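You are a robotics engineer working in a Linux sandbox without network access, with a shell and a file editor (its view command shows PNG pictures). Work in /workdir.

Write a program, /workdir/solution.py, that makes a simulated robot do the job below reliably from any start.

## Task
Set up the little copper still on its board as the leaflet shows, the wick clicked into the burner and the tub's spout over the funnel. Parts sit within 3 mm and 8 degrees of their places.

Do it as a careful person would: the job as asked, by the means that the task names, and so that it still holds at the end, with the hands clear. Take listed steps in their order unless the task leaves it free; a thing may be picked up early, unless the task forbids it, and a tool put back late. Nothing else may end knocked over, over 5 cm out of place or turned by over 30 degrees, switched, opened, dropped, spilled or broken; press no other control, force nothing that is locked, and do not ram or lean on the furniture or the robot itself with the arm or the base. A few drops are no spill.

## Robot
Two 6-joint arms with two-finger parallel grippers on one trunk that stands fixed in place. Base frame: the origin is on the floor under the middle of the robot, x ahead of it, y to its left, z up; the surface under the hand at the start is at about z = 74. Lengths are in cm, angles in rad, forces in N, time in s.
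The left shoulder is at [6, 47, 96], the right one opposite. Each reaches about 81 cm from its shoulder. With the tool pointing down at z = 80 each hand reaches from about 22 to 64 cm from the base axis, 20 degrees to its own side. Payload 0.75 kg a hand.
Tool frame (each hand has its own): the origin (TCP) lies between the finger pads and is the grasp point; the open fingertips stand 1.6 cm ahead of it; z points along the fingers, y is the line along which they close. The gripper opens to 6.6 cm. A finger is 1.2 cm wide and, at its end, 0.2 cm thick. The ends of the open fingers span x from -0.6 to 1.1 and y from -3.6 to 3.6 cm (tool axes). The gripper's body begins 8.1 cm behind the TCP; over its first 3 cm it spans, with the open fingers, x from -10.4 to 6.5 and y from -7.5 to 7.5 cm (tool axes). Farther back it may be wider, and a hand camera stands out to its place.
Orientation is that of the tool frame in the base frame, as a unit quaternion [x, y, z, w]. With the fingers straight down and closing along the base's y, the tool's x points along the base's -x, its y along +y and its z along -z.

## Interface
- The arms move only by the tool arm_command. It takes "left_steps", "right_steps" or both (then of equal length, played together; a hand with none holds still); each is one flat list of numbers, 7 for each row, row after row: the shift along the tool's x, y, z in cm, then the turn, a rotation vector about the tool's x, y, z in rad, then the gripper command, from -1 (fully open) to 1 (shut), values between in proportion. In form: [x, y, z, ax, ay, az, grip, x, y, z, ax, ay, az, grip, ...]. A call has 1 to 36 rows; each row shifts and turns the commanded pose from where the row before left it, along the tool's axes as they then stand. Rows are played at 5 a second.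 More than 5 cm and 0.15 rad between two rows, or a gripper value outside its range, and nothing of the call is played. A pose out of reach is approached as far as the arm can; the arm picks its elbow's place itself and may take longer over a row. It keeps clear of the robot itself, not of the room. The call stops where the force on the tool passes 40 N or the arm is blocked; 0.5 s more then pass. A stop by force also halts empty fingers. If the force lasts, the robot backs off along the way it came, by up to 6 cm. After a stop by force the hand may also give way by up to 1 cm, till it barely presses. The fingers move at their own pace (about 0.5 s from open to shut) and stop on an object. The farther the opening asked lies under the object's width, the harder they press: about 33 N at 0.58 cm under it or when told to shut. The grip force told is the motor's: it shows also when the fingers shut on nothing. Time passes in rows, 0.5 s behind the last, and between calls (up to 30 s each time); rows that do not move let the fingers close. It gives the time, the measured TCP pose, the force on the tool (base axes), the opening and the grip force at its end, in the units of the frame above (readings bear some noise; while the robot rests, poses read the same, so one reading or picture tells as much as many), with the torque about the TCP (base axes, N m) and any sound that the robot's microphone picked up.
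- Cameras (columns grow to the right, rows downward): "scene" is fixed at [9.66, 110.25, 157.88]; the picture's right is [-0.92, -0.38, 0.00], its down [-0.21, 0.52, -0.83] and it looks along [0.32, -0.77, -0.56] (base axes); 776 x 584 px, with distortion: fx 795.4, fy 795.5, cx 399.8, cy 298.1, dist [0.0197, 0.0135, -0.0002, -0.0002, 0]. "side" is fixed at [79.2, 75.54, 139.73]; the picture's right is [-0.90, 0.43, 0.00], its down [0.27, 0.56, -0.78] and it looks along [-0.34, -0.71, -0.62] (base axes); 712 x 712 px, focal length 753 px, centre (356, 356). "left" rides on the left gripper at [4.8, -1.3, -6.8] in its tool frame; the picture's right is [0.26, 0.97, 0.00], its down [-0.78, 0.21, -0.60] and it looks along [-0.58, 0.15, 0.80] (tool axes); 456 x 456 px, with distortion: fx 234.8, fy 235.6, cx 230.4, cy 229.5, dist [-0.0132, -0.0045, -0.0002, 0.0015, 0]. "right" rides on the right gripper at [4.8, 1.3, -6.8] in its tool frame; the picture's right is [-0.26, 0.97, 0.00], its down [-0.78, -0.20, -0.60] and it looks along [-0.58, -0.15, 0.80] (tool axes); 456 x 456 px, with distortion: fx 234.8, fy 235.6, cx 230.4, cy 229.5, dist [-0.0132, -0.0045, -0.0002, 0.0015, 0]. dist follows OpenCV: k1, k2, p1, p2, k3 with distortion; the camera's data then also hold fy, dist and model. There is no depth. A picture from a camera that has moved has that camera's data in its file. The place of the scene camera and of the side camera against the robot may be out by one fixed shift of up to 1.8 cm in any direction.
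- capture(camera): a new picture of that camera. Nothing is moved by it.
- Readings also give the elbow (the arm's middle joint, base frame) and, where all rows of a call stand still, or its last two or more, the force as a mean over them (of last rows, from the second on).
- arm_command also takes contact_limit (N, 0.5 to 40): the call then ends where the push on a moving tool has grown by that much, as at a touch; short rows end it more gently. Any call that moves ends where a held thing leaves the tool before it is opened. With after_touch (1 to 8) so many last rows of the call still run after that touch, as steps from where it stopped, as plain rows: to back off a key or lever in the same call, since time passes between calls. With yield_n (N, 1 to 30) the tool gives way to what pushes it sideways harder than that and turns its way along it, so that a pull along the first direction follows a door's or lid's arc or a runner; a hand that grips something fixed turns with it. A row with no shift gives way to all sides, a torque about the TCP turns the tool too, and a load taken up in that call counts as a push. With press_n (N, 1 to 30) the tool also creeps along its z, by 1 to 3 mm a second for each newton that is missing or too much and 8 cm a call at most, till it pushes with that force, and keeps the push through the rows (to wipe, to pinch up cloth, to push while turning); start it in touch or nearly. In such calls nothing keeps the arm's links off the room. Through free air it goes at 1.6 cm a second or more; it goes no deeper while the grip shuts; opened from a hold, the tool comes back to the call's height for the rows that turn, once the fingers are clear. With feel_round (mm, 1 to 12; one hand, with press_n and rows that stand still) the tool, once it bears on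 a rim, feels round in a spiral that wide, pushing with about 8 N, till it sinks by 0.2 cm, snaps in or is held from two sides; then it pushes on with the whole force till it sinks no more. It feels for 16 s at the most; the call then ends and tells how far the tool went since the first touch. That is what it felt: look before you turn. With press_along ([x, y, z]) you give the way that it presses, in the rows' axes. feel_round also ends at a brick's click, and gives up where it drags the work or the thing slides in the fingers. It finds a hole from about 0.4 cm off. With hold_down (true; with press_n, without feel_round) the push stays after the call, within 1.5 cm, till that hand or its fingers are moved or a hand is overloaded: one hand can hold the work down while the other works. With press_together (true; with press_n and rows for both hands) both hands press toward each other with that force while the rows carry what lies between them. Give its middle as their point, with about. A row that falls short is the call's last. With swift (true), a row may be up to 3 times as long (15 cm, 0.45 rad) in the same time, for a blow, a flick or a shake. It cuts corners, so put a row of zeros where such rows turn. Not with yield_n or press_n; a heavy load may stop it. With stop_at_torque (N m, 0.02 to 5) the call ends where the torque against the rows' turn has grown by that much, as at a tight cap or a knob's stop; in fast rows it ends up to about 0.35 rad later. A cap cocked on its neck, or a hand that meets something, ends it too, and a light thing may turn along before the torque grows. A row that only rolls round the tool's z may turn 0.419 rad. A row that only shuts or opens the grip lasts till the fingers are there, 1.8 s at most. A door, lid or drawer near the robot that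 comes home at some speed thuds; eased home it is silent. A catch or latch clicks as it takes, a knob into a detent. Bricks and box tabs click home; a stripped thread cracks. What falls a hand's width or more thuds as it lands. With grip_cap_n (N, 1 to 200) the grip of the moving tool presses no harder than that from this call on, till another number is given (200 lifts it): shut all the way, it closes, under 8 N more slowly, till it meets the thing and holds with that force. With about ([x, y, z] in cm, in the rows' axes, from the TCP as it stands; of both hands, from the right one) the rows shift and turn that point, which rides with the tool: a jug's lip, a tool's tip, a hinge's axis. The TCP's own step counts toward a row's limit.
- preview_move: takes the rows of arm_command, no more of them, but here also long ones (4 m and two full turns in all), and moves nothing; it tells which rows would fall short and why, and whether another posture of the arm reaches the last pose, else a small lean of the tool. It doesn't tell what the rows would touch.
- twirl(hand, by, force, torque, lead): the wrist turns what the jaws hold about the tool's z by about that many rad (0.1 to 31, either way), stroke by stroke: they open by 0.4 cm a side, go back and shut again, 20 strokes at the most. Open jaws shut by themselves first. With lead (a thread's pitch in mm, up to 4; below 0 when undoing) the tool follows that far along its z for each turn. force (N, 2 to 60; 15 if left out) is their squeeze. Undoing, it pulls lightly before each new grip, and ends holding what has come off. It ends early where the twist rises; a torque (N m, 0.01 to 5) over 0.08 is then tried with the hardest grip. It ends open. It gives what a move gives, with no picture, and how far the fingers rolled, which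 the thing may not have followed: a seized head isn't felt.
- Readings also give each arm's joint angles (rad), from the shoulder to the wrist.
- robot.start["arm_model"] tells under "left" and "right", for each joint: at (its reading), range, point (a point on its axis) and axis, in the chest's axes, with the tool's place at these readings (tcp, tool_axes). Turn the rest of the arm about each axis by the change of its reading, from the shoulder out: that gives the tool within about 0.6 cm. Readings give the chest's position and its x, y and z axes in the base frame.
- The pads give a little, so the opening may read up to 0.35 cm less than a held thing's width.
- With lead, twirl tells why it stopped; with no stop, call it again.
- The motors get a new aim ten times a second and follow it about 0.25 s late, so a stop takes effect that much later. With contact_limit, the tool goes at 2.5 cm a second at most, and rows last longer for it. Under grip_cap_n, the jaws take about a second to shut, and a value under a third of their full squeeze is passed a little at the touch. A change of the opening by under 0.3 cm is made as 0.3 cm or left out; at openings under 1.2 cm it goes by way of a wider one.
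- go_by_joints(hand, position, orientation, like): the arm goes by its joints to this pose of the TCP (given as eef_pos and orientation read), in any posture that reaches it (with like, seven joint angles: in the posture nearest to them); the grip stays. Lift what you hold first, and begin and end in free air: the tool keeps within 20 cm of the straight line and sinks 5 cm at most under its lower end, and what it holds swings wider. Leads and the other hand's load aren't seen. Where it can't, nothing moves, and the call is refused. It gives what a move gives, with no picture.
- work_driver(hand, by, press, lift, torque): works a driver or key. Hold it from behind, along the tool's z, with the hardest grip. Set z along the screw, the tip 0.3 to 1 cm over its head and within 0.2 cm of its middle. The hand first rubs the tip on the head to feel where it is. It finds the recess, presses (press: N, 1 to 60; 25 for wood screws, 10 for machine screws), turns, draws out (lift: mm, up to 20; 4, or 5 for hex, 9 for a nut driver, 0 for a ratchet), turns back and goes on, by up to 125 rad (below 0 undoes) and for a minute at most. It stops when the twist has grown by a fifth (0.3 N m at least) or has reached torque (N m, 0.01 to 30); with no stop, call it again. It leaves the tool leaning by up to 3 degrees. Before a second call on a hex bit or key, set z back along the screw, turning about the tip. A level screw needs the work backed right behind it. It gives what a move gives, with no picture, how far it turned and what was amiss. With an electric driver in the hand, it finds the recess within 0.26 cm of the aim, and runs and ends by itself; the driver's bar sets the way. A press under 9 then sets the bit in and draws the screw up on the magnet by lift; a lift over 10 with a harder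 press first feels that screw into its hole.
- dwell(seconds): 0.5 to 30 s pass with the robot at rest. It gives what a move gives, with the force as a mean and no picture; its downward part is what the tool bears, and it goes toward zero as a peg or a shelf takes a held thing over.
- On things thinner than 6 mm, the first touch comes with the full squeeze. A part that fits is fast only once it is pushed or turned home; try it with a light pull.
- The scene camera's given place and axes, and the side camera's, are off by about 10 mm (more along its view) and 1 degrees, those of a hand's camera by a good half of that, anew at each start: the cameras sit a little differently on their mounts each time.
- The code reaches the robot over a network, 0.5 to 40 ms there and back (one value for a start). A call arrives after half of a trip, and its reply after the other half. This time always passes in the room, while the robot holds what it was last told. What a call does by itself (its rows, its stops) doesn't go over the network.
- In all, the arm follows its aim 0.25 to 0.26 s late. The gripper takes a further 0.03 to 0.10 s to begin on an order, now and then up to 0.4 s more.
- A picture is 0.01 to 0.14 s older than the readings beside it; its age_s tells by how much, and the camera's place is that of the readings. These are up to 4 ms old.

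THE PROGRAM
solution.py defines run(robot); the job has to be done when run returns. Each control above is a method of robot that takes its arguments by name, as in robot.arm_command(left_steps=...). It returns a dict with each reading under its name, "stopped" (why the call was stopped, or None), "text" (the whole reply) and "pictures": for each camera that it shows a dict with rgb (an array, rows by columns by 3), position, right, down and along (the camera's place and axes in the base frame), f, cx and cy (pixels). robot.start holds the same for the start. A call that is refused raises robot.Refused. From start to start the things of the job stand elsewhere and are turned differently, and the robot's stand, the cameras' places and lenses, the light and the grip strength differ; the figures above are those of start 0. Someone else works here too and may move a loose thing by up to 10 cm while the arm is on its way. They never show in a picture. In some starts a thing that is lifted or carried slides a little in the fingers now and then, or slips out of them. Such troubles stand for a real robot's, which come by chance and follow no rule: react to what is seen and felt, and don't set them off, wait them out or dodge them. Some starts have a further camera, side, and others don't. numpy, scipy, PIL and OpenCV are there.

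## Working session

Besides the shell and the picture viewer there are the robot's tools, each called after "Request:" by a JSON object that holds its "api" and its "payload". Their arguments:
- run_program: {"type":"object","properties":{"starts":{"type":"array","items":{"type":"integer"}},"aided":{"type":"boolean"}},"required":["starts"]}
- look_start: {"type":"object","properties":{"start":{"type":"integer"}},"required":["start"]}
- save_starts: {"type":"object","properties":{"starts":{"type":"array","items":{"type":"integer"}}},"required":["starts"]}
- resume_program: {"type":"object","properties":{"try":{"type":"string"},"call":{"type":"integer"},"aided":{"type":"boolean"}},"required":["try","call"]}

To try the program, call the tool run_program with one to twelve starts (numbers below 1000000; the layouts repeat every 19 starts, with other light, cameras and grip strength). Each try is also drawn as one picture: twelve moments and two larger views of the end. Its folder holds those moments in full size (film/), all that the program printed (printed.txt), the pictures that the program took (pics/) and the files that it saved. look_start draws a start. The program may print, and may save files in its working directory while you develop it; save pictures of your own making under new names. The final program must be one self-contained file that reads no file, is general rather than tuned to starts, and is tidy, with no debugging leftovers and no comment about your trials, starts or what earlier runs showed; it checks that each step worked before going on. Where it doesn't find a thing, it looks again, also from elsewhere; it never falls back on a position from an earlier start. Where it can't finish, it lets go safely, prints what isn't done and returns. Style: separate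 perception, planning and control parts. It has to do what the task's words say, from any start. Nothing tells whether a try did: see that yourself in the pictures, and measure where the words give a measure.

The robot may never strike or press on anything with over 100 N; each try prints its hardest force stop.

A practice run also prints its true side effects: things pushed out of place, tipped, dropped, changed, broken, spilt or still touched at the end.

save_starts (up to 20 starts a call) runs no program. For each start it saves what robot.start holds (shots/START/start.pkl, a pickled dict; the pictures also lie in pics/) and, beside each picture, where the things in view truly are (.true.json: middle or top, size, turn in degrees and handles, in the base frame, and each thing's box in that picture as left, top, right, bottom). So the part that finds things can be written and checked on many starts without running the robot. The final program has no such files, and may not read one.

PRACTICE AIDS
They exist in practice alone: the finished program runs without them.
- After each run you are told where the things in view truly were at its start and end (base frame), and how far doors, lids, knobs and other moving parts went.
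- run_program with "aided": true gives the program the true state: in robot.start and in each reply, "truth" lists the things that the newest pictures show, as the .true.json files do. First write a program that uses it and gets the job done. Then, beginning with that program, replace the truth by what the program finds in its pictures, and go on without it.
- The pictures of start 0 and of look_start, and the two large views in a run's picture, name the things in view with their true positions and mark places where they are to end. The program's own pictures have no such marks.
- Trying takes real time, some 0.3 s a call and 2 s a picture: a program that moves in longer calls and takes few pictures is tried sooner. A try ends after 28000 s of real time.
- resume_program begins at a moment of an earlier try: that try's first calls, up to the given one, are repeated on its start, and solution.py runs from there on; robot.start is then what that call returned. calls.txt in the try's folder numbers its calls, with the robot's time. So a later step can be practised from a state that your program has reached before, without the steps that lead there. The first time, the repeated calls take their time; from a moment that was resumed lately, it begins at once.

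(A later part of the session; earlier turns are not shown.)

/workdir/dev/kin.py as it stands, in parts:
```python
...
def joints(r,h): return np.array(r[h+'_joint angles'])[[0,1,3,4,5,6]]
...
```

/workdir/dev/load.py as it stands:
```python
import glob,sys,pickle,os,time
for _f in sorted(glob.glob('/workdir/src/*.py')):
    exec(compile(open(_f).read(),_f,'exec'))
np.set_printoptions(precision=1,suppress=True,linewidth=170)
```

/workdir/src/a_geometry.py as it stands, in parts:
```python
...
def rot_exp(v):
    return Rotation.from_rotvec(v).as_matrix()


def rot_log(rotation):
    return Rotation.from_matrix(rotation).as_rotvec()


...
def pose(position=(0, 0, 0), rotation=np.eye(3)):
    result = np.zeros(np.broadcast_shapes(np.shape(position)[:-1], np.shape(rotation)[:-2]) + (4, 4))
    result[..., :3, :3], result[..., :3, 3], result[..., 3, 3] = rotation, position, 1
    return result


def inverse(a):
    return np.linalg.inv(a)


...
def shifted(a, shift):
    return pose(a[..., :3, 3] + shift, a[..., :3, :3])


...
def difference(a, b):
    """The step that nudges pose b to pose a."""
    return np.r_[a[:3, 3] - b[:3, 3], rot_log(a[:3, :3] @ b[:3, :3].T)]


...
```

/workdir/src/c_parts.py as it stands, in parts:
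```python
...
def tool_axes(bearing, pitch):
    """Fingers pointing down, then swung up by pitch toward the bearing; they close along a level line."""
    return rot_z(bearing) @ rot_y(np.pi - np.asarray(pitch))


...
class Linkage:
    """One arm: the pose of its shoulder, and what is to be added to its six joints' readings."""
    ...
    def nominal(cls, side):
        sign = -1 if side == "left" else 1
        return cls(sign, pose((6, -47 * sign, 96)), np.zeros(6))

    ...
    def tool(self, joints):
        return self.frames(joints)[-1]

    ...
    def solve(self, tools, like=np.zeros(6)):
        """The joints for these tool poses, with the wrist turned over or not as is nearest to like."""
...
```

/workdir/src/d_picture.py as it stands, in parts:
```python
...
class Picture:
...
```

```bash
cd /workdir && cat runs/014_start0/log.txt; python - <<'EOF'
exec(open('/workdir/dev/load.py').read())
o=pickle.load(open('runs/014_start0/out.pkl','rb')); A=np.array([x[0] for x in o]); Q=np.array([x[1] for x in o])
np.set_printoptions(precision=0,linewidth=250)
for part in (slice(14,56),slice(70,112)):
    for j in range(6): print(j,' '.join('%3.0f'%v+(' |' if k%14==13 else '') for k,v in enumerate((Q-A)[part,j]*1e3)))
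EOF
```

```text
[0.  4.3 0.  0.  0.  0. ] -> [-6.5  1.7 -6.1] [  0.  -18.6  -2.7]
[0.  6.5 0.  0.  0.  0. ] -> [-1.  11.4 -1.5] [ 0.8 -3.8 -0.5]
[ 0.  15.1  0.   0.   0.   0. ] -> [ 1.2 11.1 -1. ] [ 1.  -0.  -1.4]
[ 0.   0.   0.   0.   0.  43.2] -> [-1.7  0.9 -2.5] [-2.5 -8.8 36.6]
[ 0.   0.   0.   0.   0.  64.8] -> [-1.5  0.8 -1.6] [-0.5 -7.9 53.1]
[0.  0.  0.  0.  0.  4.3] -> [-0.9  0.6 -1.2] [-4.4  0.4  3.4]
0  -2  -0   1   2   4   2   2   3   3   3   2   2   3   3 |   1  -0  -1  -2   0  -1  -2  -3  -3  -2  -3  -2  -2  -3 |  -2  -1   0   0   1   2   2   1   1   2   3   2   1   2 |
1  10  15  19  24  28  33  37  40  44  48  45  49  48  45 |  40  35  30  26  21  16  12   8   7   5   6   8   5   5 |  10  15  19  23  28  32  36  41  45  48  47  50  51  47 |
2   2   5   8  10   9  11  11  13  15  12  14  10  11  13 |  11   8   7   6   4   5   6   4   1   1   1  -0   1   0 |   3   5   9  11  13  14  14  15  16  15  16  13  13  13 |
3  -0   1  -1   0   2   2   4  -4  -3  -3  -1   3  -0  -1 |   2   1   4   4  -9  -5   4   2   0  -3   3  -3  -4   2 |  -0   6   6   7   1   1   3   7   1   0   1   1   5   5 |
4   1   3   4   4   6   2   5  -2  -1   3  -4   5   3  -2 |  -4  -5  -2  -4  -3  -6  -8  -1  -1  -3  -5   1  -3  -3 |  -1   3   3   2   4   5  -0   1   2   3   4   6   6   0 |
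5   1   1   4   6  -0   2   1   7   8   5   5   4   6   8 |   2  -2  -5  -7  12  10  -3  -5  -3  -0  -2   0   2  -1 |   3  -6  -5  -4  -1   0   2  -0   2   4   6   6  -6  -4 |
0  -1   0   1   1   1   3   3   2   3   2   3   3   2   2 |   0  -1  -3  -3  -3  -4  -3  -3  -4  -4  -2  -2  -2  -1 |   0   1   3   3   2   2   3   2   1   3   4   4   4   1 |
1   9  14  19  23  27  31  35  40  44  47  46  45  47  45 |  39  36  31  26  21  16  13   8   5   4   7   5   3   6 |  11  15  20  25  29  33  37  41  45  48  47  49  48  46 |
2   3   5   7  10  12  10  12  14  17  14  14  15  11  13 |  13   8   6   4   3   1   2   0  -1   1  -1   1   1   1 |   5   8   9  11  12   9  12  13  14  15  14  10  13  16 |
3  -5   5   6   7   0   2   1   4  -3  -3  -3  -1  -0   2 |   5   2  -0   3   0   6   3   1  -2   4  -3  -7  -2  -7 |   4  -1  -1   2   1   4   1   3   0  -2  -2  -2  -2   5 |
4   8   3   4   0  -1   9   5   5   4   6  -2  -0  -0   1 |  -0  -1  -5   1  -2  -3  -4   0  -2  -5   1  -2  -3   1 |   0   5  -3   6  -1   7   3   3   4   5   7   7   7   4 |
5   6  -5  -5  -3  -1   2   3   2   6   5   8   5   3  -0 |  -6   1  -2  -4  -2  -3   2   1   3   1   5   7   6   8 |  -4  -2   2   1  -1   0   4   3   2   4   6   7  10  -5 |
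```

```bash
cd /workdir
python - <<'EOF'
exec(open('/workdir/dev/load.py').read())
L=Linkage.nominal('left')
st=pickle.load(open('runs/008_start0/stairs.pkl','rb'))
for tag in ('roll','waist'):
    X=[(q,np.array(r['left_joint angles'])[[0,1,3,4,5,6]]) for t,q,r in st if t==tag]
    T0=L.tool(X[0][0])
    C=np.array([difference(L.tool(q),T0) for q,_ in X])[:,3:]*1e3; R=np.array([difference(L.tool(q),T0) for _,q in X])[:,3:]*1e3
    for k in range(3): print(tag,'cmd ',' '.join('%3.0f'%v for v in C[:,k])); print(tag,'read',' '.join('%3.0f'%v for v in R[:,k]))
o=pickle.load(open('runs/014_start0/out.pkl','rb'))
T0=L.tool(o[0][0])
for part in (slice(0,56),slice(56,112)):
    E=np.array([difference(L.tool(q),L.tool(a)) for a,q in o[part]])[:,3:]*1e3
    for k in range(3): print(' '.join('%3.0f'%v for v in E[:,k]))
EOF
```

```text
roll cmd    0  -1  -2  -3  -4  -5  -6  -7  -8  -9 -10 -11 -12 -13 -14 -15 -16 -17 -18 -19 -20 -21 -22 -23 -24 -25 -26 -27 -28 -29
roll read  18  18  20  19  19  16  16  14  13  13  13  13  11   6   4   5   2   2   2   2  -1  -2  -3  -3  -6  -5  -6  -6  -6 -10
roll cmd    0   1   1   2   2   3   3   4   5   5   6   6   7   7   8   9   9  10  10  11  11  12  13  13  14  14  15  15  16  17
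roll read  25  25  27  26  26  26  26  27  25  25  25  30  28  27  29  31  32  32  32  32  33  33  35  35  35  34  33  33  33  36
roll cmd    0   2   3   5   7   8  10  11  13  15  16  18  20  21  23  25  26  28  29  31  33  34  36  38  39  41  43  44  46  48
roll read   2   4   4   4   4   7   7   9   9   9   9  15  15  19  17  19  26  26  26  26  32  32  32  32  40  40  40  40  40  48
waist cmd    0  -0   0   0   0   0   0   0   0   0   0   0  -0  -0   0  -0   0   0   0   0   0   0   0  -0   0  -0   0   0  -0  -0
waist read  19  18  18  16  16  16  15  12  12  12  12  14  14  14  15  16  16  15  15  14  14  14  16  16  17  16  15  15  16  16
waist cmd    0   0   0   0   0   0   0   0   0  -0   0   0   0   0   0   0   0   0   0   0   0   0   0   0   0   0   0   0   0   0
waist read  19  18  18  17  17  17  18  16  16  14  14  17  17  17  18  17  18  17  18  16  16  16  15  15  16  17  15  14  14  14
waist cmd    0  -1  -2  -3  -4  -5  -6  -7  -8  -9 -10 -11 -12 -13 -14 -15 -16 -17 -18 -19 -20 -21 -22 -23 -24 -25 -26 -27 -28 -29
waist read  -2  -2  -2   0   0  -1   1  -2  -4  -5  -7 -10 -10  -8  -9 -10 -13 -14 -16 -16 -15 -17 -20 -20 -22 -23 -23 -22 -25 -25
 16  13  12   8   7   2  -0   6   4   1   3   6   4   2   9  14  19  22  28  28  32  34  36  42  34  38  38  34  28  25  23  18  15   9   5   8   6   4  -1   7   4   0   7  14  19  21  30  32  30  33  40  42  42  41  45  38
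 18  11   9   6   3   7   3   3   7   2   2   1   7   2  10  18  23  29  33  36  41  37  44  47  42  50  48  44  37  29  28  21  14  11   9   8   4   1   3   4   0   2  10  20  25  30  34  38  40  47  48  51  53  54  53  47
  5   6  -1  -1  -0   2   3   3   4   4   4   4   6   5   3   2   3   4  -2   0   1   1   2   1   1   3   3   3   0  -2  -2  -3   6   6  -0  -1  -1   0   2   1   1   2   4  -2  -2  -1  -1  -1   1   2   1   2   3   5  -3  -4
 33  31  24  20  15  12   9   3   3   4   7   6   6   4  14  13  18  19  26  31  33  35  42  45  36  38  37  38  34  26  22  19  16   7   5   4   2  -3   5   5  -0   7   9  20  17  25  26  31  32  34  41  44  44  42  41  43
 42  36  24  19  20  14  12   7   5   3   4   9   7   2  12  18  24  28  29  39  40  46  47  50  44  46  44  46  40  34  24  23  17  13  11   8   2   4   4   1   2   3  14  20  20  32  31  39  40  46  48  50  51  50  52  51
  3   5   4   5   7   4   7   1   2   2   3   3   2   2   5  -2  -3  -1  -2   1   1   2   1   2   2   1   0  -1  -4   3  -0   1   1   2   5   5   5   5   5   5   6   6  -2  -2  -2  -0  -2   1   1   2   1   1   2   3   6  -3
```

```bash
cd /workdir && cat > src/h_arm.py <<'EOF'

# =====================================================================================
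# Control: driving the soft joints
# =====================================================================================


class Trouble(Exception):
    """A step did not work."""


class Arm:
    """Plays moves as rows of arm_command, leading each joint by the lag that its friction causes."""

    ROW_SHIFT, ROW_TURN = 4.6, 0.14
    BAND = np.array([2.7, 19, 7, 2, 2, 2]) * 1e-3

    def __init__(self, robot, side):
        self.robot, self.side, self.linkage = robot, side, Linkage.nominal(side)
        self.grip, self.way = -1.0, np.zeros(6)
        self.sag = np.array([0, -10, 0, 0, 0, 0]) * 1e-3
        self.take(robot.start)
        self.aim = self.linkage.tool(self.joints - self.lag(self.joints, 0))

    def take(self, reply):
        self.reply = reply
        self.joints = np.array(reply[self.side + "_joint angles"])[[0, 1, 3, 4, 5, 6]]
        self.width = reply[self.side + "_gripper_width"]

    @property
    def aim_joints(self):
        return self.linkage.solve(self.aim, self.joints)

    def lag(self, joints, way):
        """How far from its aim each joint comes to rest, after moving this way."""
        stretch = 30 * (np.sin(joints[..., 1] + Linkage.BEND) + np.sin(joints[..., 1] + joints[..., 2]))
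        return self.sag - way * self.BAND + np.multiply.outer(stretch, [0, 0.0007, 0, 0, 0, 0])

    def restate_aim(self):
        """Tells the robot its aim outright, since rows count from an aim that a stop may have changed."""
        self.take(self.robot.go_by_joints(hand=self.side, position=self.aim[:3, 3].tolist(),
                                          orientation=Rotation.from_matrix(self.aim[:3, :3]).as_quat().tolist(),
                                          like=np.insert(self.aim_joints, 2, 0).tolist()))

    def rows_through(self, aims):
        rows = []
        for aim in aims:
            step = inverse(self.aim) @ aim
            shift, turn = step[:3, 3].round(2), rot_log(step[:3, :3]).round(5)
            rows.append([*shift.tolist(), *turn.tolist(), self.grip])
            self.aim = self.aim @ pose(shift, rot_exp(turn))
        return rows

    def rows_to(self, joints, pace=1.0):
        start = self.aim_joints
        for count in range(1, 400):
            aims = self.linkage.tool(np.linspace(start, joints, count + 1))
            steps = inverse(aims[:-1]) @ aims[1:]
            if max(np.linalg.norm(steps[:, :3, 3], axis=1).max() / self.ROW_SHIFT,
                   np.linalg.norm(rot_log(steps[:, :3, :3]), axis=1).max() / self.ROW_TURN) < pace:
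                break
        return self.rows_through(aims[1:])

    def send(self, rows, **options):
        for first in range(0, len(rows), 36):
            steps = [number for row in rows[first:first + 36] for number in row]
            self.take(self.robot.arm_command(**{self.side + "_steps": steps}, **options))
            if self.reply["stopped"] or "out of reach" in self.reply["text"]:
                reason = self.reply["stopped"] or "out of reach"
                self.way = np.zeros(6)
                self.aim = self.linkage.tool(self.joints - self.lag(self.joints, 0))
                self.restate_aim()
                raise Trouble(f"the {self.side} arm stopped: {reason}")

    def follow(self, path, pace=1.0):
        """Moves the joints' readings along a path through free air."""
        path = np.array(path)
        steps = np.diff(np.r_[[self.joints], path], axis=0)
        ways = np.clip(steps / (0.25 * self.BAND), -1, 1)
        self.send([row for aim in path - self.lag(path, ways) for row in self.rows_to(aim, pace)])
        self.way = ways[-1]
        surprise = self.joints - self.aim_joints - self.lag(self.joints, self.way)
        self.sag = self.sag + np.abs(self.way) * [0.3, 0.7, 0.7, 0.2, 0.2, 0.2] * surprise

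    def inch(self, shift, mode):
        """A short shift that keeps the tool's axes; a joint that turns back first takes up its lag."""
        step = self.linkage.solve(shifted(self.linkage.tool(self.joints), shift), self.joints) - self.joints
        way = np.where(np.abs(step) > 0.0004, np.sign(step), self.way)
        lead = (way - self.way) * self.BAND * [mode != 'A', 1, 1, 0, 0, 0]
        self.way = way
        rows = []
        if lead.any():
            led = self.linkage.tool(self.aim_joints + lead)
            if mode == 'C':
                led = pose(self.linkage.tool(self.aim_joints + lead * [0, 1, 1, 0, 0, 0])[:3, 3] + lead[0] * self.linkage.sign * np.cross(UP, self.aim[:3, 3] - self.linkage.base[:3, 3]), self.linkage.tool(self.aim_joints + lead * [0, 1, 1, 0, 0, 0])[:3, :3])
            rows = self.rows_through([led])
        count = int(np.linalg.norm(shift) / 0.4) + 1
        self.send(rows + self.rows_through(shifted(self.aim, np.linspace(0, shift, count + 1)[1:])))

    def set_opening(self, opening, force=200.0):
        self.grip = float(np.clip(1 - 2 * opening / OPEN, -1, 1))
        self.send([[0, 0, 0, 0, 0, 0, self.grip]], grip_cap_n=force)
EOF
cat > solution.py <<'EOF'
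exec(open('/workdir/dev/load.py').read())
def run(robot):
    out=[]; f=open('log.txt','w')
    A={h:Arm(robot,h) for h in SIDES}
    def told(a):
        d=robot.capture(camera=a.side)['pictures'][a.side]; return Picture(a.side,d).told
    for h in SIDES:
        a=A[h]; sg=1 if h=='left' else -1; a.restate_aim()
        a.follow([a.linkage.solve(pose((30,38*sg,103),tool_axes(0,.1)))])
    for h in SIDES:
      a=A[h]; sg=1 if h=='left' else -1; L=a.linkage; M=inverse(L.tool(a.joints))@told(a)
      def now():
          a.joints=L.solve(told(a)@inverse(M),a.joints); return L.tool(a.joints)
      for mode in 'ABC':
        rng=np.random.default_rng(len(h))
        for k in range(5):
            T=pose((rng.uniform(45,54),sg*rng.uniform(3,20),rng.uniform(91,94)),tool_axes(-sg*rng.uniform(.3,.9),rng.uniform(.5,.65)))
            a.follow([L.solve(pose((35,30*sg,100),tool_axes(0,.3)))]+[L.solve(shifted(T,(0,0,z))) for z in (5,2.5,0)]); N=now(); e=difference(N,T); out.append((mode,-1,e))
            print(h,mode,'transit',e*[10,10,10,1e3,1e3,1e3],a.sag*1e3,file=f); p=T[:3,3].copy()
            for j,(dz,sd) in enumerate(((1.2,.15),(.8,.05),(.5,.03),(.6,.0),(.6,0))):
                p=p+np.r_[rng.normal(0,sd,2),-dz]; a.inch(p-N[:3,3],mode); N=now(); e=difference(N,pose(p,T[:3,:3])); out.append((mode,j,e))
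                print('    ',e*[10,10,10,1e3,1e3,1e3],a.way,file=f)
      a.follow([a.linkage.solve(pose((30,38*sg,103),tool_axes(0,.1)))])
    for mode in 'ABC':
      for j in range(-1,5):
        E=np.array([o[2] for o in out if o[0]==mode and o[1]==j]); print(mode,j,'rms',np.sqrt((E**2).mean(0))*[10,10,10,1e3,1e3,1e3],file=f)
    f.close()
EOF
```

```text
(no output)
```

Request:
{"api": "run_program", "payload": {"starts": [0], "aided": true}}

```text
start 0: the program ran to its end; ended at 275 s after 368 calls; force stops 0; side effects: none; picture: runs/015_start0/film.png
truly, at the start (base frame, cm): still board middle [53.0, 5.0, 75.5], turned -90.0 degrees; spirit burner middle [42.5, 47.9, 75.3], turned 29.0 degrees; iron trivet middle [45.8, 27.8, 77.1], turned -105.0 degrees; copper boiler middle [61.6, 29.0, 78.4], turned -88.0 degrees; mash sieve middle [66.6, 11.0, 75.6], turned -98.0 degrees; copper helmet middle [51.6, 43.9, 77.3], turned -105.0 degrees; oak pillar middle [64.6, -38.1, 78.3], turned 83.0 degrees; cooling tub middle [61.6, -27.6, 77.9], turned -1.0 degrees; copper coil middle [65.1, -7.6, 78.2], turned 12.0 degrees; swan neck pipe middle [35.2, -1.8, 79.5], turned -88.0 degrees; dial thermometer middle [39.6, 15.7, 75.7], turned 118.0 degrees; blue flask middle [62.5, -17.8, 76.8], turned 169.0 degrees; small funnel middle [44.1, -20.7, 75.5], turned 142.0 degrees; wick plug middle [34.2, 31.1, 75.0], turned 54.0 degrees; pipe holder middle [35.1, 1.2, 76.5], turned -88.0 degrees
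truly, at the end (base frame, cm): still board middle [53.0, 5.0, 75.5], turned -90.0 degrees; spirit burner middle [42.5, 47.9, 75.3], turned 29.0 degrees; iron trivet middle [45.8, 27.8, 77.1], turned -105.0 degrees; copper boiler middle [61.6, 29.0, 78.4], turned -88.0 degrees; mash sieve middle [66.6, 11.0, 75.6], turned -98.0 degrees; copper helmet middle [51.6, 43.9, 77.3], turned -105.0 degrees; oak pillar middle [64.6, -38.1, 78.3], turned 83.0 degrees; cooling tub middle [61.6, -27.6, 77.9], turned -1.0 degrees; copper coil middle [65.1, -7.6, 78.2], turned 12.0 degrees; swan neck pipe middle [35.2, -1.8, 79.5], turned -88.0 degrees; dial thermometer middle [39.6, 15.7, 75.7], turned 118.0 degrees; blue flask middle [62.5, -17.8, 76.8], turned 169.0 degrees; small funnel middle [44.1, -20.7, 75.5], turned 142.0 degrees; wick plug middle [34.2, 31.1, 75.0], turned 54.0 degrees
```

```bash
cd /workdir && tail -18 runs/015_start0/log.txt; grep transit runs/015_start0/log.txt | sed -n '1,5p;16,20p'
```

```text
A -1 rms [1.4 2.  1.4 9.9 9.3 4.3]
A 0 rms [1.1 0.9 1.2 9.5 9.4 3.7]
A 1 rms [0.5 0.7 0.6 9.7 9.4 4.1]
A 2 rms [0.6 0.7 0.8 9.7 9.  4.5]
A 3 rms [0.7 0.8 0.5 9.9 9.3 3.9]
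A 4 rms [0.6 0.9 0.7 9.9 9.1 3.8]
B -1 rms [1.1 2.4 1.9 6.9 4.4 3.3]
B 0 rms [0.6 0.9 1.4 7.3 4.1 4.9]
B 1 rms [0.4 0.6 0.6 6.9 3.9 4.3]
B 2 rms [0.4 0.5 0.7 7.1 4.1 3.9]
B 3 rms [0.5 0.3 0.7 7.1 4.  3.4]
B 4 rms [0.4 0.3 0.6 7.  4.2 4. ]
C -1 rms [1.6 2.7 1.9 4.6 4.9 4.3]
C 0 rms [0.8 1.2 1.1 5.9 6.  6.3]
C 1 rms [0.6 0.6 1.2 4.8 4.1 5.9]
C 2 rms [0.3 0.4 0.8 5.3 4.3 5.3]
C 3 rms [0.6 0.5 0.6 6.1 4.7 5.1]
C 4 rms [0.6 0.4 0.8 6.1 4.2 4.7]
left A transit [-1.7 -1.2 -1.1  0.7  0.8 -3.8] [ 0.2 -9.3 10.3  0.3 -1.3 -0.3]
left A transit [ 1.7  0.3  0.9  5.6  3.  -4.7] [ 0.2 -6.9  3.5  2.2  0.6 -3.9]
left A transit [ 0.4  0.7  0.1  3.9 -0.4  7. ] [ 0.2 -7.3  3.1  2.   0.9 -3.4]
left A transit [-1.3 -1.4  0.1  5.2  3.1 -1.5] [ 0.2 -6.1 -0.1  1.   2.2 -2.2]
left A transit [-0.8  1.3 -2.8  6.2  2.5  5.8] [ 0.2 -4.4  2.9 -1.7  2.   1.1]
right A transit [ -0.    4.1  -2.2 -15.8  17.2   6.3] [ 0.9 -8.1 -0.2  0.4  2.4 -0.8]
right A transit [ -1.5   2.8   0.9 -11.5  11.4  -1. ] [ 0.9 -7.4 -4.3  0.1  4.5  0.2]
right A transit [ -0.5   0.5   0.  -15.6  12.1   0.6] [ 0.9 -8.8 -2.7  0.2  6.5 -0.2]
right A transit [-3.1  2.5 -1.8 -9.9 15.7 -0.3] [  0.9 -10.8   5.    0.4   6.9   1.2]
right A transit [  0.7   2.1  -0.7 -11.7   5.4   4.6] [ 0.9 -8.2  1.3  0.5  7.8  0. ]
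```

```bash
cd /workdir; ls; ls src dev runs; wc -l src/*.py
```

```text
dev
pics
runs
shots
solution.py
src
start0
v
dev:
__pycache__
ba1.pkl
ba1.py
ba2.pkl
ba2.py
base0.py
fing.pkl
fing1.py
fing2.pkl
fing2.py
handbox.txt
handview.py
ident.py
kin.py
lib.py
load.py
models0.py
montage.py
noise.py
partlib.py
parts.txt
parts_fit.txt
plot.py
sheet.py
show2.py

runs:
002_start0
003_start0
004_start12
005_start10
006_start0
007_start0
008_start0
009_start0
010_start0
011_start0
012_start0
013_start0
014_start0
015_start0

src:
a_geometry.py
b_shapes.py
c_parts.py
d_picture.py
h_arm.py
  123 src/a_geometry.py
  166 src/b_shapes.py
  208 src/c_parts.py
  117 src/d_picture.py
  101 src/h_arm.py
  715 total
```

```bash
cd /workdir; cat src/a_geometry.py src/b_shapes.py
```

```text
from dataclasses import dataclass, replace
from functools import cached_property

import cv2
import numpy as np
from scipy.spatial import ConvexHull, cKDTree
from scipy.spatial.transform import Rotation

# =====================================================================================
# Geometry (cm, rad; a pose is a 4 x 4 matrix, a twist is [shift, turn] about the origin)
# =====================================================================================

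UP = np.array([0.0, 0.0, 1.0])
DEG = np.pi / 180


def unit(v):
    v = np.asarray(v, float)
    return v / (np.linalg.norm(v, axis=-1, keepdims=True) + 1e-12)


def wrap(angle):
    return (angle + np.pi) % (2 * np.pi) - np.pi


def rot_about(axis, angle):
    """Turns about x, y or z (axis 0, 1 or 2), one for each angle."""
    i, j = (axis + 1) % 3, (axis + 2) % 3
    result = np.zeros(np.shape(angle) + (3, 3))
    result[..., axis, axis] = 1
    result[..., i, i] = result[..., j, j] = np.cos(angle)
    result[..., j, i] = np.sin(angle)
    result[..., i, j] = -result[..., j, i]
    return result


def rot_y(angle):
    return rot_about(1, angle)


def rot_z(angle):
    return rot_about(2, angle)


def skew(v):
    return np.array([[0, -v[2], v[1]], [v[2], 0, -v[0]], [-v[1], v[0], 0]])


def rot_exp(v):
    return Rotation.from_rotvec(v).as_matrix()


def rot_log(rotation):
    return Rotation.from_matrix(rotation).as_rotvec()


def rot_onto(axis, start=UP):
    """The shortest turn that takes the direction start to the direction axis."""
    axis, start = unit(axis), unit(start)
    cross = np.cross(start, axis)
    if np.linalg.norm(cross) < 1e-9:
        return np.eye(3) if axis @ start > 0 else rot_y(np.pi)
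    return rot_exp(unit(cross) * np.arctan2(np.linalg.norm(cross), axis @ start))


def pose(position=(0, 0, 0), rotation=np.eye(3)):
    result = np.zeros(np.broadcast_shapes(np.shape(position)[:-1], np.shape(rotation)[:-2]) + (4, 4))
    result[..., :3, :3], result[..., :3, 3], result[..., 3, 3] = rotation, position, 1
    return result


def inverse(a):
    return np.linalg.inv(a)


def apply(a, points):
    """Points given in frame a, as seen from outside; many poses give many sets of points."""
    return np.asarray(points, float) @ np.swapaxes(a[..., :3, :3], -1, -2) + (a[:3, 3] if a.ndim == 2 else a[..., None, :3, 3])


def shifted(a, shift):
    return pose(a[..., :3, 3] + shift, a[..., :3, :3])


def nudged(a, step):
    """The pose a, shifted by step[:3] and turned about its own origin by step[3:]."""
    return pose(a[..., :3, 3] + step[..., :3], rot_exp(step[..., 3:]) @ a[..., :3, :3])


def difference(a, b):
    """The step that nudges pose b to pose a."""
    return np.r_[a[:3, 3] - b[:3, 3], rot_log(a[:3, :3] @ b[:3, :3].T)]


def adjoint(origin, axes=None):
    """Maps a step about origin, given in these axes, to a twist."""
    axes = np.eye(3) if axes is None else axes
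    result = np.zeros((6, 6))
    result[:3, :3] = result[3:, 3:] = axes
    result[:3, 3:] = skew(origin) @ axes
    return result


def heading(v):
    return np.arctan2(v[..., 1], v[..., 0])


def angle_between(a, b):
    return np.arccos(np.clip((unit(a) * unit(b)).sum(-1), -1, 1))


def grid(*axes):
    return np.stack(np.meshgrid(*axes, indexing="ij"), -1).reshape(-1, len(axes))


def thinned(points, spacing):
    """Some of the points, no two of them nearer than spacing (one number, or one for each point)."""
    near = cKDTree(points).query_ball_point(points, spacing)
    keep = np.ones(len(points), bool)
    for index, others in enumerate(near):
        if keep[index]:
            keep[[other for other in others if other > index]] = False
    return points[keep]

# =====================================================================================
# Solids: each lists its edges as seen from a point, is hit by rays and tells distances
# =====================================================================================


class Lathe:
    """An outline of (radius, height) points, counter-clockwise, turned round its z axis."""

    def __init__(self, outline, paint, place=None, rims=True, flanks=True):
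        self.outline = np.array(outline, float)
        self.paint, self.rims, self.flanks = paint, rims, flanks
        self.place = pose() if place is None else place
        self.start = self.outline
        self.run = np.roll(self.outline, -1, axis=0) - self.outline
        self.normal = unit(self.run[:, ::-1] * [1, -1])
        self.solid = self.start[:, 0] + np.abs(self.run[:, 0]) > 1e-6
        low, high = self.outline[:, 1].min(), self.outline[:, 1].max()
        self.middle = np.array([0, 0, (low + high) / 2])
        self.reach = np.hypot(self.outline[:, 0].max(), (high - low) / 2)

    def edges(self, eye, spacing):
        """Points, tangents, outward directions and whether each is on a contour."""
        found = []
        before = np.roll(self.normal, 1, axis=0)
        for (r, z), n0, n1 in zip(self.outline, before, self.normal):
            if r < 1e-6 or not self.rims:
                continue
            count = int(np.clip(2 * np.pi * r / spacing, 12, 160))
            angle = (np.arange(count) + 0.37) * 2 * np.pi / count
            out = np.c_[np.cos(angle), np.sin(angle), np.zeros(count)]
            points = r * out + z * UP
            view = unit(eye - points)
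            face0, face1 = ((view * (n[0] * out + n[1] * UP)).sum(1) > 0 for n in (n0, n1))
            contour = (face0 != face1) & (n0[0] * n1[1] - n0[1] * n1[0] > 0)
            keep = contour | (face0 & face1 & (n0 @ n1 < 0.8))
            mean = unit(n0 + n1)
            found.append([a[keep] for a in (points, np.cross(UP, out), mean[0] * out + mean[1] * UP, contour)])
        for (r, z), run, n in zip(self.start[self.solid], self.run[self.solid], self.normal[self.solid]):
            length = np.linalg.norm(run)
            if n[0] < 0.05 or length < 0.4 * spacing or not self.flanks:
                continue
            cosine = (r - n[1] * (eye[2] - z) / n[0]) / (np.hypot(eye[0], eye[1]) + 1e-9)
            if abs(cosine) >= 1:
                continue
            count = int(np.ceil(length / spacing))
            along = ((np.arange(count) + 0.5) / count)[:, None]
            for side in (-1, 1):
                out = rot_z(heading(eye) + side * np.arccos(cosine))[:, 0]
                line = run[0] * out + run[1] * UP
                ones = np.ones((count, 1))
                found.append([r * out + z * UP + along * line, ones * line / length,
                              ones * (n[0] * out + n[1] * UP), np.ones(count, bool)])
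        return found

    def hit(self, eye, rays):
        """How far each ray goes before it meets the solid."""
        (r0, z0), (dr, dz) = self.start[self.solid].T, self.run[self.solid].T
        flat = np.abs(dz) < 1e-6
        slope = dr / np.where(flat, 1, dz)
        base, grow = r0 + slope * (eye[2] - z0), slope * rays[:, 2:]
        across, toward = (rays[:, :2] ** 2).sum(1)[:, None], (rays[:, :2] @ eye[:2])[:, None]
        a, b, c = across - grow ** 2, toward - base * grow, eye[:2] @ eye[:2] - base ** 2
        with np.errstate(invalid="ignore", divide="ignore"):
            root = np.sqrt(b * b - a * c)
            best = np.full(len(rays), np.inf)
            for t in ((-b - root) / a, (-b + root) / a):
                part = (eye[2] + t * rays[:, 2:] - z0) / dz
                best = np.minimum(best, np.where((part >= 0) & (part <= 1) & (t > 0) & ~flat, t, np.inf).min(1))
            if flat.any():
                t = (z0[flat] - eye[2]) / rays[:, 2:]
                part = (np.sqrt(eye[:2] @ eye[:2] + 2 * t * toward + t * t * across) - r0[flat]) / dr[flat]
                best = np.minimum(best, np.where((part >= 0) & (part <= 1) & (t > 0), t, np.inf).min(1))
        return best

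    def distance(self, points):
        """From each point to the surface; below zero inside."""
        offset = np.c_[np.hypot(points[:, 0], points[:, 1]), points[:, 2]][:, None] - self.start[self.solid]
        run = self.run[self.solid]
        along = np.clip((offset * run).sum(-1) / (run * run).sum(-1), 0, 1)
        level = offset[..., 1] / np.where(np.abs(run[:, 1]) < 1e-9, 1e-9, run[:, 1])
        inside = ((level >= 0) & (level < 1) & (level * run[:, 0] > offset[..., 0])).sum(1) % 2
        return np.linalg.norm(offset - along[..., None] * run, axis=-1).min(1) * (1 - 2 * inside)

    def skin(self, spacing):
        """Points all over the surface."""
        points = []
        for start, run in zip(self.start[self.solid], self.run[self.solid]):
            for r, z in np.linspace(start, start + run, int(np.linalg.norm(run) / spacing) + 1, endpoint=False):
                angle = np.linspace(0, 2 * np.pi, int(2 * np.pi * r / spacing) + 1, endpoint=False) + 7 * z
                points.append(r * rot_z(angle)[..., 0] + z * UP)
        return np.vstack(points)


class Convex:
    """The convex hull of some corners; lines lists the edges that may be matched in pictures."""

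    def __init__(self, corners, paint, lines=(), place=None):
        self.corners, self.paint = np.array(corners, float), paint
        self.lines = np.array(lines, float).reshape(-1, 2, 3)
        self.place = pose() if place is None else place
        self.planes = np.unique(ConvexHull(self.corners).equations.round(6), axis=0)
        self.middle = (self.corners.min(0) + self.corners.max(0)) / 2
        self.reach = np.linalg.norm(self.corners - self.middle, axis=1).max()

    def edges(self, eye, spacing):
        found = []
        for a, b in self.lines:
            count = int(np.clip(np.linalg.norm(b - a) / spacing, 2, 70))
            faces = self.planes[np.argsort(-(self.planes @ np.r_[(a + b) / 2, 1]))[:2]]
            facing = faces @ np.r_[eye, 1] > 0
            ones = np.ones((count, 1))
            found.append([a + (np.arange(count)[:, None] + 0.5) / count * (b - a), ones * unit(b - a),
                          ones * unit(faces[:, :3].sum(0)), np.full(count, facing[0] != facing[1])])
        return found

    def hit(self, eye, rays):
        rate = rays @ self.planes[:, :3].T
        rate = np.where(np.abs(rate) < 1e-9, 1e-9, rate)
        t = -(self.planes @ np.r_[eye, 1]) / rate
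        enter, leave = np.where(rate < 0, t, 0).max(1), np.where(rate > 0, t, np.inf).min(1)
        return np.where(enter < leave, enter, np.inf)

    def distance(self, points):
        return (points @ self.planes[:, :3].T + self.planes[:, 3]).max(1)

    def skin(self, spacing):
        points = [self.corners]
        for a, b, c in self.corners[ConvexHull(self.corners).simplices]:
            shares = grid(*[np.linspace(0, 1, int(np.linalg.norm(end - a) / spacing) + 2) for end in (b, c)])
            points.append(a + shares[shares.sum(1) < 1 + 1e-9] @ [b - a, c - a])
        return np.vstack(points)


def block(low, high, paint, place=None):
    corners = np.array([[x, y, z] for x in (low[0], high[0]) for y in (low[1], high[1]) for z in (low[2], high[2])])
    lines = [(a, b) for i, a in enumerate(corners) for b in corners[:i] if (a != b).sum() == 1]
    return Convex(corners, paint, lines, place)


def ring(inner, outer, low, high, paint, x=0.0):
    return Lathe([(inner, low), (outer, low), (outer, high), (inner, high)], paint, pose((x, 0, 0)))


def tube(path, radius, paint):
    """A round tube along a path of (x, z) points."""
    path = np.array([(x, 0, z) for x, z in path], float)
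    return [Lathe([(0, 0), (radius, 0), (radius, length), (0, length)], paint, pose(a, rot_onto(b - a)), rims=False)
            for a, b, length in zip(path, path[1:], np.linalg.norm(np.diff(path, axis=0), axis=1))]


def cast(solids, eye, rays):
    """For (solid, pose) pairs and unit rays: the range of the first hit, and which pair it is on."""
    depth, which = np.full(len(rays), np.inf), np.full(len(rays), -1)
    for index, (solid, place) in enumerate(solids):
        to_middle = apply(place, solid.middle) - eye
        near = np.flatnonzero(to_middle @ to_middle - np.maximum(rays @ to_middle, 0) ** 2 < solid.reach ** 2)
        if len(near):
            t = solid.hit((eye - place[:3, 3]) @ place[:3, :3], rays[near] @ place[:3, :3])
            first = t < depth[near]
            depth[near[first]], which[near[first]] = t[first], index
    return depth, which


def skin_of(shape, spacing):
    return thinned(np.vstack([apply(solid.place, solid.skin(spacing / 2)) for solid in shape]), spacing)
```

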